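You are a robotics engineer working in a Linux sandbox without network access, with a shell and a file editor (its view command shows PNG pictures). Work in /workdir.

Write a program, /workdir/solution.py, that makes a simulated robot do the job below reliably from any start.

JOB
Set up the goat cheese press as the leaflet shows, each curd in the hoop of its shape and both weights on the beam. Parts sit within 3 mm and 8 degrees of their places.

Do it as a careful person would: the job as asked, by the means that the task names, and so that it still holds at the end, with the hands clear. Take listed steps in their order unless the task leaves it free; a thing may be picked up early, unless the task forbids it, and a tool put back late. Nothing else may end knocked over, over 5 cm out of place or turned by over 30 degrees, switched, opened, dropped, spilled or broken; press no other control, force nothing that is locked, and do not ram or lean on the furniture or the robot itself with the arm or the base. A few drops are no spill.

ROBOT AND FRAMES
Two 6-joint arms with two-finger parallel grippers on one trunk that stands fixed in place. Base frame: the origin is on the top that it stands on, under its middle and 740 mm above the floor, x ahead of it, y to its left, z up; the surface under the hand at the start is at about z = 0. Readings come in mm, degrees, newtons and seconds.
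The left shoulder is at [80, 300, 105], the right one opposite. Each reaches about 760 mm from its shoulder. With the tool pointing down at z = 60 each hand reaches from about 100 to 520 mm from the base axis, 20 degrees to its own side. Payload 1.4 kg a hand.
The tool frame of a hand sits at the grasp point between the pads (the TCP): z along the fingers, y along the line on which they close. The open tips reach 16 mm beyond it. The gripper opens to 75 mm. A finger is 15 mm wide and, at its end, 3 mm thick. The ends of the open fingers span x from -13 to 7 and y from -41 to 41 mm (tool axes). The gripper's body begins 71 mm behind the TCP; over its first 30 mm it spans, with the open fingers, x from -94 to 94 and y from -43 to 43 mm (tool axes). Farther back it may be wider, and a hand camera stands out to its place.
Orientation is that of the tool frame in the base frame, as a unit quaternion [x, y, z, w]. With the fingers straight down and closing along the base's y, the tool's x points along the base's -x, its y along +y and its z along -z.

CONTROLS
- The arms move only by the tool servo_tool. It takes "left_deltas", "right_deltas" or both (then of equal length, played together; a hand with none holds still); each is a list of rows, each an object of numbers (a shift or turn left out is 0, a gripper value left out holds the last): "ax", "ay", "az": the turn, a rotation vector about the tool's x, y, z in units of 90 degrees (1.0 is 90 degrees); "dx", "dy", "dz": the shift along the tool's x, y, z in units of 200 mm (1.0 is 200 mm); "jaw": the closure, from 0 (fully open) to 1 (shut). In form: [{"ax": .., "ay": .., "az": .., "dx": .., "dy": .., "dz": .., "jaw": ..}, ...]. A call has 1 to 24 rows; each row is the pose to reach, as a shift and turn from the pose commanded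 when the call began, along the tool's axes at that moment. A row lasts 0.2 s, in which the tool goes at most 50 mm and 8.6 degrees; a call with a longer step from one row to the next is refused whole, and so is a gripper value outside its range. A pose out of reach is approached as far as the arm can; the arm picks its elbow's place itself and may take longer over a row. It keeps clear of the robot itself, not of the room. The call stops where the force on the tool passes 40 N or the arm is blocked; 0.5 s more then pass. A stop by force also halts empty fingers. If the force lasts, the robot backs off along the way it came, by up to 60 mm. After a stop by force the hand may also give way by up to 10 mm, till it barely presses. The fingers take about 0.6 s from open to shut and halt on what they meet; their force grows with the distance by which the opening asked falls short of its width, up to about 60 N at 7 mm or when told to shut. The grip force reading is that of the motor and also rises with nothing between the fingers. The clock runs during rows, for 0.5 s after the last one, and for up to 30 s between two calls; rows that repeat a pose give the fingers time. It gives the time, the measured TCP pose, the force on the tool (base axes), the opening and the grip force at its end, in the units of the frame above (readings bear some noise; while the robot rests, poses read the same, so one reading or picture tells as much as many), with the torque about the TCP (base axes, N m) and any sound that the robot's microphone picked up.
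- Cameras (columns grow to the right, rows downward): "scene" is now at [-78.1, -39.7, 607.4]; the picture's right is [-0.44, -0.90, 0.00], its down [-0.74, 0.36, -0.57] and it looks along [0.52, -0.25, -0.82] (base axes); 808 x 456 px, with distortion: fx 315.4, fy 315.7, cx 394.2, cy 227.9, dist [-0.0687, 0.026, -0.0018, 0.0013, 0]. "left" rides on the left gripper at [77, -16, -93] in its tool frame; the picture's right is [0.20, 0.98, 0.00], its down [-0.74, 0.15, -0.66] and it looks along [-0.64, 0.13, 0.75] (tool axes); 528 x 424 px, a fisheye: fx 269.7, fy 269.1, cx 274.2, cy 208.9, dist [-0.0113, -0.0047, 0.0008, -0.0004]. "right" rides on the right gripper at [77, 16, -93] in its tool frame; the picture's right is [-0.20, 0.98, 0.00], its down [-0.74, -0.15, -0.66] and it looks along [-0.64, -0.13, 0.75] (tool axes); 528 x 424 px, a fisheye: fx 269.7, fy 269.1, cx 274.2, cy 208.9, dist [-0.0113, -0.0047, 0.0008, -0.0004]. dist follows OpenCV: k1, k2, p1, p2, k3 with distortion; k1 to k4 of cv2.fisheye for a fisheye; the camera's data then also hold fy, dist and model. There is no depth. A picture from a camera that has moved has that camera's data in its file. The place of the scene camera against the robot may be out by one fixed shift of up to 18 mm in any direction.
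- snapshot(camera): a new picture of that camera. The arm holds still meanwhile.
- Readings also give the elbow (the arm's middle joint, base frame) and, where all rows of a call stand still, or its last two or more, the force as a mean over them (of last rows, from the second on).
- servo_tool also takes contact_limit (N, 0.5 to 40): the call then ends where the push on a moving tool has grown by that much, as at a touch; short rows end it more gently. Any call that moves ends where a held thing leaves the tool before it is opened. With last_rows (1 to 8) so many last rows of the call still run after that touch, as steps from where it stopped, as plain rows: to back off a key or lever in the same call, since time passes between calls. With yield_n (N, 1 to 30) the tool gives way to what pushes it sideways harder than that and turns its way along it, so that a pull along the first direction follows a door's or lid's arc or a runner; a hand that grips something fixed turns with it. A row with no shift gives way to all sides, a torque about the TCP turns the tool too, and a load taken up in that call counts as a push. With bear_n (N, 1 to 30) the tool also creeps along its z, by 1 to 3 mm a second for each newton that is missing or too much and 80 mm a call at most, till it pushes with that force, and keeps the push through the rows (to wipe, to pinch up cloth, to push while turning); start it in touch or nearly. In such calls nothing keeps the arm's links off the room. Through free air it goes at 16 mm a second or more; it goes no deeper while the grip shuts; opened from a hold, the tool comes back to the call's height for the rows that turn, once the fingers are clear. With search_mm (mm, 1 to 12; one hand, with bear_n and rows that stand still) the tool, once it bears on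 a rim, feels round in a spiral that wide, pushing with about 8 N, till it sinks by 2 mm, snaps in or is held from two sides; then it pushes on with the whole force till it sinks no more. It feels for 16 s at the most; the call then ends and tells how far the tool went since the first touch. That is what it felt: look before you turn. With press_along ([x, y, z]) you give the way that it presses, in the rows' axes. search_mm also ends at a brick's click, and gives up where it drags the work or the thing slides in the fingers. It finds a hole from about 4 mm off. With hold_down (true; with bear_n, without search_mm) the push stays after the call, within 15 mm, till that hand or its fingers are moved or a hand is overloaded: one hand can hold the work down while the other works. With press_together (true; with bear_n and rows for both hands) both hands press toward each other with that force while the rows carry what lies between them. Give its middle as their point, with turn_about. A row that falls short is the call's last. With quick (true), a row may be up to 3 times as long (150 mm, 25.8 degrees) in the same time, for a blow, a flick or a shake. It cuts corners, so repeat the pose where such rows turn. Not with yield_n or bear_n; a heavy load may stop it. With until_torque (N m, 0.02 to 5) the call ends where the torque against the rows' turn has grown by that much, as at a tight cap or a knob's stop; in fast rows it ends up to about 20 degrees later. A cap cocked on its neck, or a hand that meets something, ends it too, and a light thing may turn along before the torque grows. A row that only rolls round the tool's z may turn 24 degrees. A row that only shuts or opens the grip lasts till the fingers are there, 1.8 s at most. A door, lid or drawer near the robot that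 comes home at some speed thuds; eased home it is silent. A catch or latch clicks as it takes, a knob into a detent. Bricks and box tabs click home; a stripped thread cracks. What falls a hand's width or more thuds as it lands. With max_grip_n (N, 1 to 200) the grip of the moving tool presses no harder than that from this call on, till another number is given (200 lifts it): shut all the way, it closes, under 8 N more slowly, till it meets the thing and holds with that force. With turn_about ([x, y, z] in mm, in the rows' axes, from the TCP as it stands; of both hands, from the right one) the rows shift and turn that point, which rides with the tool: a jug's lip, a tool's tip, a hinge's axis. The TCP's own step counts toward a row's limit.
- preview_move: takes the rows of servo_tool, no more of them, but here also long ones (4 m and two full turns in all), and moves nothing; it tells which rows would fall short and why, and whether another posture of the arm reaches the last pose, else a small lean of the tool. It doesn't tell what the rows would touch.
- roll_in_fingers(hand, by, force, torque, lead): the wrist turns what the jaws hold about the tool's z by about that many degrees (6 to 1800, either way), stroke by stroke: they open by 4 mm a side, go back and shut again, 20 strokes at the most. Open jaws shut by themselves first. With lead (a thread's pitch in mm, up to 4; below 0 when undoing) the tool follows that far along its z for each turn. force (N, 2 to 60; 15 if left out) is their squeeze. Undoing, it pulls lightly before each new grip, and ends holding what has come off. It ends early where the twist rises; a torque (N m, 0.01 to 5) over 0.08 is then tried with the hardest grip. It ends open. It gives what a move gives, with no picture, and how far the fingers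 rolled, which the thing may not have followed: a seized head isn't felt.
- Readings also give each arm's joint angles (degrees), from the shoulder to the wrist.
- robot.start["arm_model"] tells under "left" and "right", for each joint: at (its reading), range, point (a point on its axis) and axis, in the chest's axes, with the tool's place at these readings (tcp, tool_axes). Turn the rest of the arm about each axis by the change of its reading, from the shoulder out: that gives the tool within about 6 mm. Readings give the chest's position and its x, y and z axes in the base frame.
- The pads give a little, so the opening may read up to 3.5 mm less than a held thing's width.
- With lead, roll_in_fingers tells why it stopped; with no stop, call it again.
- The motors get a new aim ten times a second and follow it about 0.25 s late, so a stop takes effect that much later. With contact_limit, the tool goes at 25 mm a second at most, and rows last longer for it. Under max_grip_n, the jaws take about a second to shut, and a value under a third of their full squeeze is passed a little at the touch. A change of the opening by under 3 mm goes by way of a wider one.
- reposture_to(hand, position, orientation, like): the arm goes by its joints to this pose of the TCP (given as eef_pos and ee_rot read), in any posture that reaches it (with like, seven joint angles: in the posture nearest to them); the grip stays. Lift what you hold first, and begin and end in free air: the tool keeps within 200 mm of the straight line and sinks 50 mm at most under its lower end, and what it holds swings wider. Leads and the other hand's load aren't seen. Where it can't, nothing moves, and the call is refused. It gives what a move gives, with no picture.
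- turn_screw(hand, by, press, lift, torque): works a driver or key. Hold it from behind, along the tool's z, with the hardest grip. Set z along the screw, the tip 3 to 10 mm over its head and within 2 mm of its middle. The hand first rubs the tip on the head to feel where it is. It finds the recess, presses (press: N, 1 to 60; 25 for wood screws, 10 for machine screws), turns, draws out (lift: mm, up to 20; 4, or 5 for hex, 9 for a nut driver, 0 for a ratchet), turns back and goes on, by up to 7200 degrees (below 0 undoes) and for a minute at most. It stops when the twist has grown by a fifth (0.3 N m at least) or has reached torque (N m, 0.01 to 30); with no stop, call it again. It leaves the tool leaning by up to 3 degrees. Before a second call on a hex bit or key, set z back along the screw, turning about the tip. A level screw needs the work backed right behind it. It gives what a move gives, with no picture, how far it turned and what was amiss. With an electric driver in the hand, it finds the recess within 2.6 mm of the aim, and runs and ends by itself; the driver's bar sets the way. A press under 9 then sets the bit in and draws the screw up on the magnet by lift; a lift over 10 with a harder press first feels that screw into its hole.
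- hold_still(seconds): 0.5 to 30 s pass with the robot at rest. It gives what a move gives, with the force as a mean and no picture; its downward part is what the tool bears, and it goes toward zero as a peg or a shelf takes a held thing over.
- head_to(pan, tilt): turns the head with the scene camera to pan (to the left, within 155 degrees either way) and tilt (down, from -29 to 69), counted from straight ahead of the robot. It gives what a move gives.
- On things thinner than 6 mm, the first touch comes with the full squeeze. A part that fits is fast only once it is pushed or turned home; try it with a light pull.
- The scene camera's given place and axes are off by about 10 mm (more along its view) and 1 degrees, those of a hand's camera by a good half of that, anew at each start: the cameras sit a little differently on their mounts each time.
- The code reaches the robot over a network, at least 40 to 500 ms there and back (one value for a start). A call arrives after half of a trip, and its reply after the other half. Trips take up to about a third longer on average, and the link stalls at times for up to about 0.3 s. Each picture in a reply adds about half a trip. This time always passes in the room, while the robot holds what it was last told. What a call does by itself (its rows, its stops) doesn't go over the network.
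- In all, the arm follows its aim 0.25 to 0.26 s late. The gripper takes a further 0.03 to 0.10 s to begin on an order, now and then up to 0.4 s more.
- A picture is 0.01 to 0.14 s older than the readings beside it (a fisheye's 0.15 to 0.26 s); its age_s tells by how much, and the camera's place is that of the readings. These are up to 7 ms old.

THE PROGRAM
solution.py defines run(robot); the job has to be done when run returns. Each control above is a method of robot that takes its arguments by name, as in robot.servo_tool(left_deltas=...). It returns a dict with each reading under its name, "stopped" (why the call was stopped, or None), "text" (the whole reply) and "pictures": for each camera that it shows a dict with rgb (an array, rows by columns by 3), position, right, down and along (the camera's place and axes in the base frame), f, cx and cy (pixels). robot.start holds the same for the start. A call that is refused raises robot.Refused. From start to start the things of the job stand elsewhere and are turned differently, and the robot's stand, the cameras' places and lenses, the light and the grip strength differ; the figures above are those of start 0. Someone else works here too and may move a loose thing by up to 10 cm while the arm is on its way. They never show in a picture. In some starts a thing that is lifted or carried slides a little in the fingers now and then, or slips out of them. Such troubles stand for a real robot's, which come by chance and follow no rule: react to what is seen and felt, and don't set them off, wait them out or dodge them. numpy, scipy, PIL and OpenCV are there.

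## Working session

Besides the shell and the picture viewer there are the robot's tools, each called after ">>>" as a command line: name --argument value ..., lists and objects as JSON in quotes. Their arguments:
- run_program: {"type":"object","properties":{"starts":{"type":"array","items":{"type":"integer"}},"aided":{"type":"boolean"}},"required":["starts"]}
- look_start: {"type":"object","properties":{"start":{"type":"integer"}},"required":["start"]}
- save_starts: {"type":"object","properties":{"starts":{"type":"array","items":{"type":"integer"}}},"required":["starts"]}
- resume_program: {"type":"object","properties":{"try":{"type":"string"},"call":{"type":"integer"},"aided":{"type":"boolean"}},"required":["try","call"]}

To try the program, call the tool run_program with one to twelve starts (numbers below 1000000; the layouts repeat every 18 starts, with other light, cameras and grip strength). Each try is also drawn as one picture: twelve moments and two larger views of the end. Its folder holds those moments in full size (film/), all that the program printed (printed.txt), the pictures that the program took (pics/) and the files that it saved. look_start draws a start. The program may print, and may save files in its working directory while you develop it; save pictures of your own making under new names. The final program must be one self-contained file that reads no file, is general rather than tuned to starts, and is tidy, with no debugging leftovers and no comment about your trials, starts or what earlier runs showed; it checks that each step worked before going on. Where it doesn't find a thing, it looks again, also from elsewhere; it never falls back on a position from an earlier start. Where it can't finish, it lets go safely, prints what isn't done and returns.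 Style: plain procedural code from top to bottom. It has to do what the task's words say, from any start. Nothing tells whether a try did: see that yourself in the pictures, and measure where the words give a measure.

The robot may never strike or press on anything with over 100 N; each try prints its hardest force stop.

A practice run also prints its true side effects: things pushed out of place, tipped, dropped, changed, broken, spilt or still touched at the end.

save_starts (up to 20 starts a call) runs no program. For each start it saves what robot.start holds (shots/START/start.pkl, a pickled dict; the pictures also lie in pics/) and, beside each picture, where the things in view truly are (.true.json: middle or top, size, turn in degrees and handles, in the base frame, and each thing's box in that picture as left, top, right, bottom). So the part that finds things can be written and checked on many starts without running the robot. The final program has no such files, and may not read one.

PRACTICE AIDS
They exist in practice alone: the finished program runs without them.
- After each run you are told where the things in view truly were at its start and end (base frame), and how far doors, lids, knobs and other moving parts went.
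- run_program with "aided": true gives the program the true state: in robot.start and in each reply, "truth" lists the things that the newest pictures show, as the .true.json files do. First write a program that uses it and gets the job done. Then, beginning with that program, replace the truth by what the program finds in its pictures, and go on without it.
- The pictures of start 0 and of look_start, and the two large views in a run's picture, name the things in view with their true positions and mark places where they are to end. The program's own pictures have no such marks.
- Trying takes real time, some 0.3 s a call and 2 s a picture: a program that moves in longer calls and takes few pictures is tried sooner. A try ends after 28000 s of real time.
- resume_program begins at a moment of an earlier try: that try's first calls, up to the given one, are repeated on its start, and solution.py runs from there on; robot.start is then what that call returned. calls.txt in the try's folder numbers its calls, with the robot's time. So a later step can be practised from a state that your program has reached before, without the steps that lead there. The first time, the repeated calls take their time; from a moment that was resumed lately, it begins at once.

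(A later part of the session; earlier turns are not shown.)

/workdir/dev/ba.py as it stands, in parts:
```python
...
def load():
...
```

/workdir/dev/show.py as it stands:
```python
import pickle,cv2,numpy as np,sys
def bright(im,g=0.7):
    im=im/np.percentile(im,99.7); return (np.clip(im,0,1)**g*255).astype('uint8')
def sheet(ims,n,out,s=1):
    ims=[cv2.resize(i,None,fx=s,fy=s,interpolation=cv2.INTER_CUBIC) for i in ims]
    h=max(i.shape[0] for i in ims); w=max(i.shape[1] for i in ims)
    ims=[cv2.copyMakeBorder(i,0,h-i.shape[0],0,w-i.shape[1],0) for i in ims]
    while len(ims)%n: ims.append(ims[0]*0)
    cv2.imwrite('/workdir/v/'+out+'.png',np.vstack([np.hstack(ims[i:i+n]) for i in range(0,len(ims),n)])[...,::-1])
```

View /workdir/v/a.png

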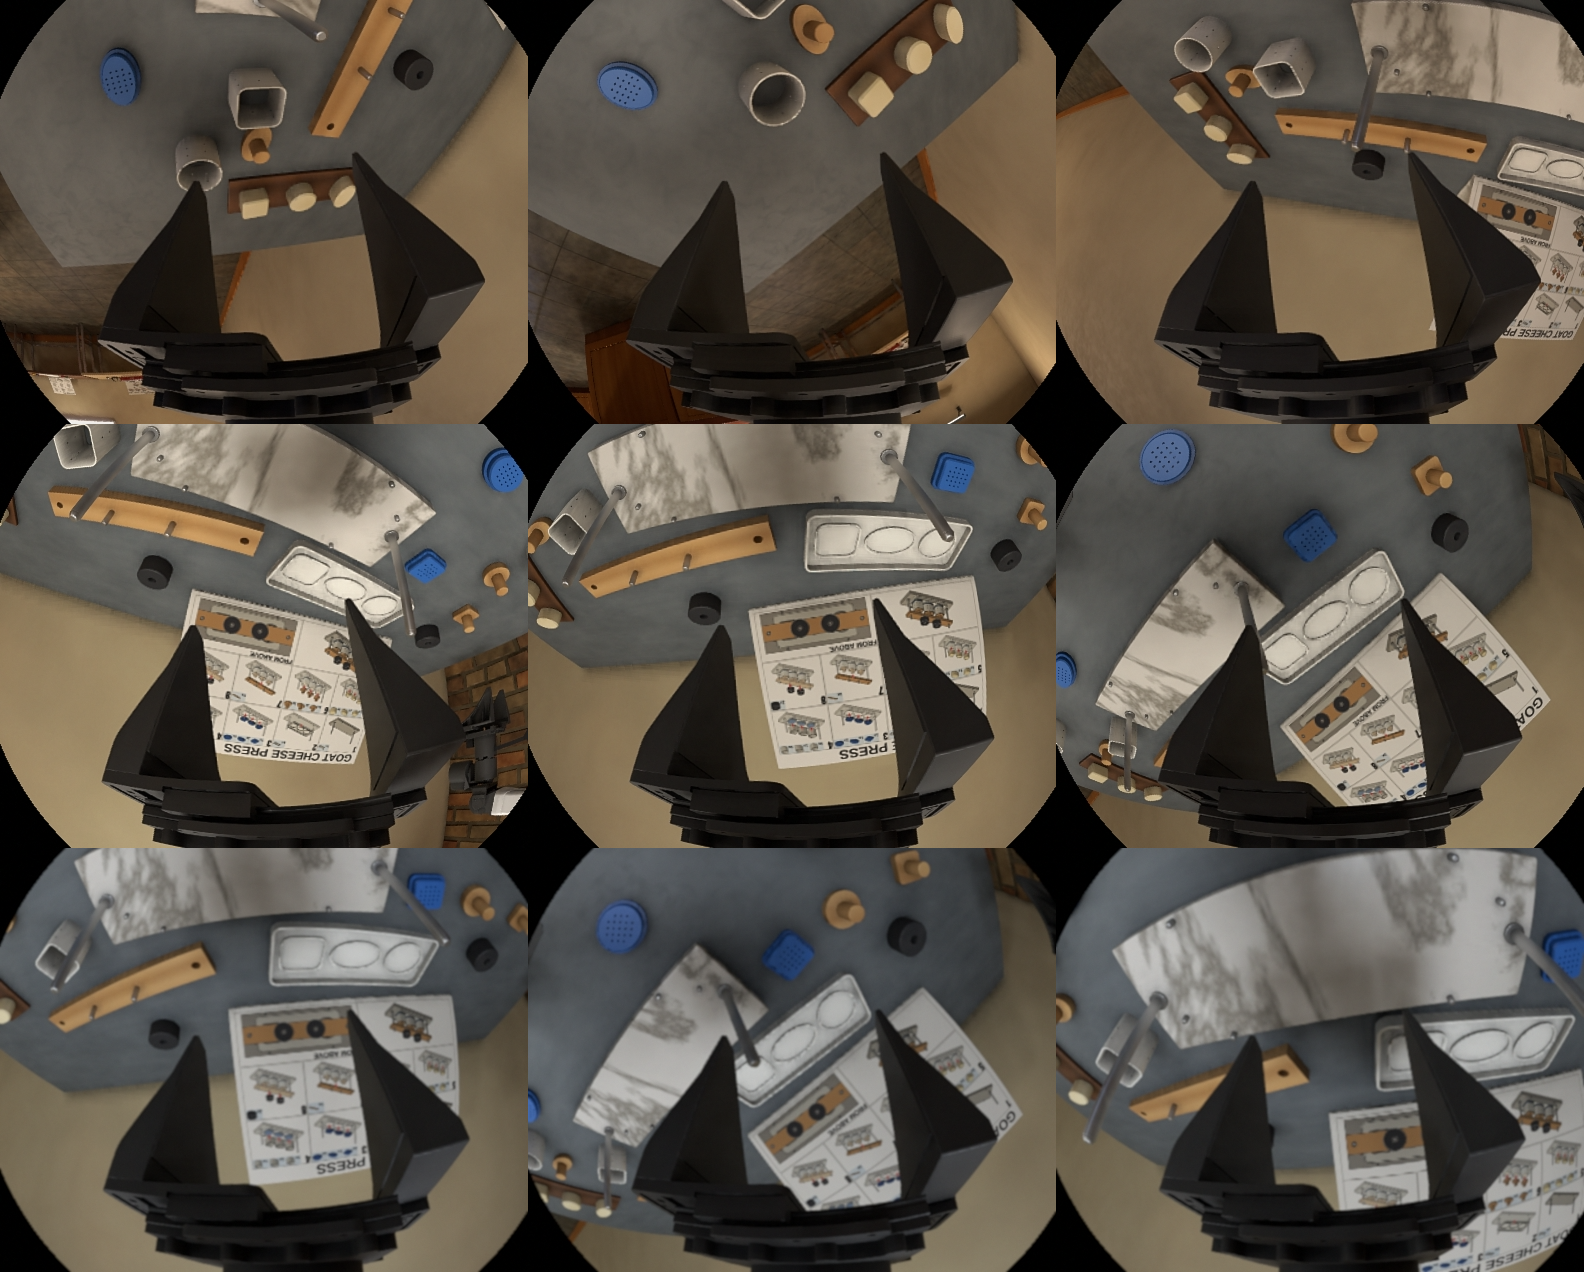

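View /workdir/v/b.png

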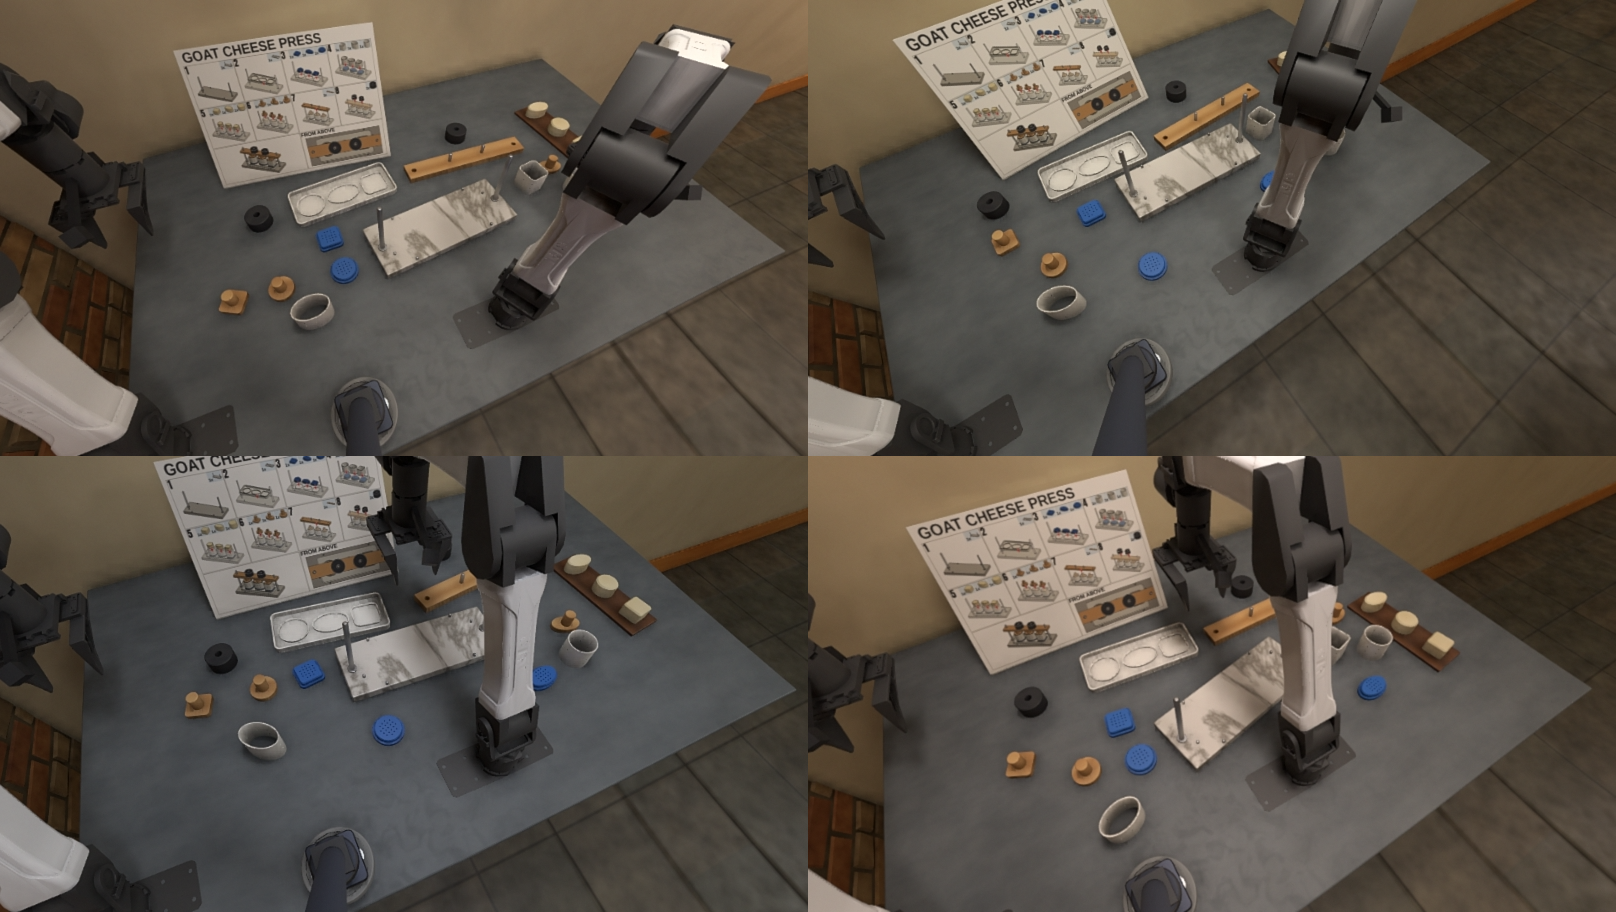

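```bash
cd /workdir/dev; python3 -c "
import json,pickle
from vis0 import *
from show import *
for i in range(18):
    t=[t for t in json.load(open(f'../shots/{i}/pics/000_scene.true.json'))['things'] if 'leaf' in t['name']][0]; print(t['centre'],t['size'],t['yaw'],t['tilt'],end=' | ')
from ba import load
S,D=load(); b=pickle.load(open('ba1.pkl','rb')); print(type(b),len(b)); Ts=b[1]
print([ (i,d['st'],d['label']) for i,d in enumerate(D)][50:62])
print(len(D))
"; sed -n 1,60p ba2.py | cut -c1-220
```

```text
from ba import *
S,D=load(); S0=[[x.copy() for n,x,z in S[k]] for k in range(4)]
S,Ts,g=pickle.load(open(sys.argv[1],'rb')); g=dict(g)
if sys.argv[1]=='ba0.pkl': g.update(bh=20,px=95,py=53.5,pex=124,pey=27,rx=143,gx=45,gr=3.5,mh=20,ri=1.5,ro=4)
g.update(eval(sys.argv[3]) if len(sys.argv)>3 else {})
for d,T in zip(D,Ts): d['T']=T; d['im']=prep(d['p'])
keys=[k for k in g if k not in('bc','wc','hp','hd','rtip','th','pt','kh','hh','ch')]
oi={};n=len(keys)
for st in S:
    for k in range(len(S[st])): oi[st,k]=n; n+=3
N=n
for it,rng in enumerate(eval(sys.argv[2])):
    M=models(g); Mp={}
    for k in keys:
        M2=models({**g,k:g[k]+.01})
        for nm in M:
            if np.abs(M2[nm].P-M[nm].P).max()>1e-6: Mp.setdefault(nm,[]).append((keys.index(k),M2[nm]))
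    H=np.zeros((N,N)); b=np.zeros(N); back=[]; allr=[]; stat={}
    for d in D:
        ob=objs_of(S,d['st']); rows=[];rs=[];ws=[]
        for k,((nm,T),v) in enumerate(zip(ob,visible2(M,ob,d['T'],d['p'],d['mask']))):
            if not len(v['P']): continue
            r,w=measure(d['im'],v,rng); jc,jo,gp=jac(d['p'],d['T'],T,v); A=np.zeros((len(r),N+6)); A[:,N:]=jc; A[:,oi[d['st'],k]:oi[d['st'],k]+3]=jo
            C=app(inv(T),d['T'][:3,3])
            for j,m2 in Mp.get(nm,[]): A[:,j]=((m2.edges(C)[0][v['idx']]-v['P'])*gp).sum(1)/.01
            dist=np.linalg.norm(v['P']-C,axis=1); w=w*np.clip(200/dist,0,1.5)**2*(.2 if d['label']=='c' else 1)
            A[:,:len(keys)]=np.clip(A[:,:len(keys)],-9,9)
            rows.append(A); rs.append(r); ws.append(w)
            for t,rr,ww,dd in zip(v['tag'],r,w,dist):
                if dd<260: stat.setdefault(M[nm].names[t],[]).append((rr,ww))
        A=np.vstack(rows); r=np.concatenate(rs); w=np.concatenate(ws)/(1+(r/(rng/3))**2); allr.append(r[w>0.05])
        h=A.T@(A*w[:,None]); c=A.T@(w*r); Hi=np.linalg.inv(h[N:,N:]+np.diag([.05]*3+[100]*3))
        H+=h[:N,:N]-h[:N,N:]@Hi@h[N:,:N]; b+=c[:N]-h[:N,N:]@Hi@c[N:]; back.append((Hi,h[N:,:N],c[N:]))
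    for j in range(len(keys)): H[j,j]+=1
    for (st,k),j in oi.items():
        w=20 if 'board' not in S[st][k][0] else .1
        for a in range(3): H[j+a,j+a]+=w; b[j+a]+=w*(S0[st][k][a]-S[st][k][1][a])
    dx=np.linalg.solve(H,b)*(1.3 if it>0 else 1)
    for j,k in enumerate(keys): g[k]+=dx[j]
    for (st,k),j in oi.items(): S[st][k][1]=S[st][k][1]+dx[j:j+3]
    for d,(Hi,h,c) in zip(D,back):
        e=Hi@(c-h@dx); d['T']=d['T']@mk(rv(e[3:]),e[:3])
    print(it,np.median(np.abs(np.concatenate(allr))).round(3),end=' ')
print({k:round(float(v),2) for k,v in g.items()})
print({k:(len(v),round(float(np.mean([x[1]>0 for x in v])),2),round(float(np.median([x[0] for x in v if x[1]>0] or [9])),2),round(float(np.median([abs(x[0]) for x in v if x[1]>0] or [9])),2)) for k,v in stat.items()})
pickle.dump((S,[d['T'] for d in D],g),open('ba1.pkl','wb'))
M=models(g)
sheet([draw(D[i]['p'],visible2(M,objs_of(S,D[i]['st']),D[i]['T'],D[i]['p'],D[i]['mask']),1.5)[:450] for i in(4,6,9,19)],2,'a')Traceback (most recent call last):
  File "<string>", line 6, in <module>
    t=[t for t in json.load(open(f'../shots/{i}/pics/000_scene.true.json'))['things'] if 'leaf' in t['name']][0]; print(t['centre'],t['size'],t['yaw'],t['tilt'],end=' | ')
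      ~~~~~~~~~~~~~~~~~~~~~~~~~~~~~~~~~~~~~~~~~~~~~~~~~~~~~~~~~~~~~~~~~~~~~~~~~~~~~~~~~~~~~~~~~~~~~~~~~~~~~~~^^^
IndexError: list index out of range
```

```bash
cd /workdir/dev; python3 -c "
import json,pickle,glob
from vis0 import *
from show import *
for i in range(18):
  for f in glob.glob(f'../shots/{i}/pics/*.true.json'):
    for t in json.load(open(f))['things']:
      if 'leaf' in t['name']: print(i,f[-16:],t['centre'],t['size'],t['yaw'],t['tilt'])
from ba import load
for f in ('005_start1','005_start2','005_start3'):
  L=pickle.load(open(f'../runs/{f}/log.pkl','rb')); print(f,[t for e in L for t in e['truth'] if 'leaf' in t['name']][:1])
S,D=load(); b=pickle.load(open('ba1.pkl','rb')); Ts=b[1]
ims=[]
for st in (2,):
  for i,d in enumerate(D):
    if d['st']==st and len(ims)<8 and d['label']=='rand':
      im=d['p']['rgb'].copy(); cv2.putText(im,str(i),(230,400),0,1,(255,0,0),2); ims.append(im)
sheet(ims,4,'a',0.8)
"
```

```text
005_start1 []
005_start2 [{'name': 'cheese press leaflet', 'centre': [660.0, -120.0, 133.0], 'size': [420.0, 193.0, 265.0], 'yaw': -82.0, 'tilt': 0, 'foot_top_z': [0.0, 265.0]}]
005_start3 []
```

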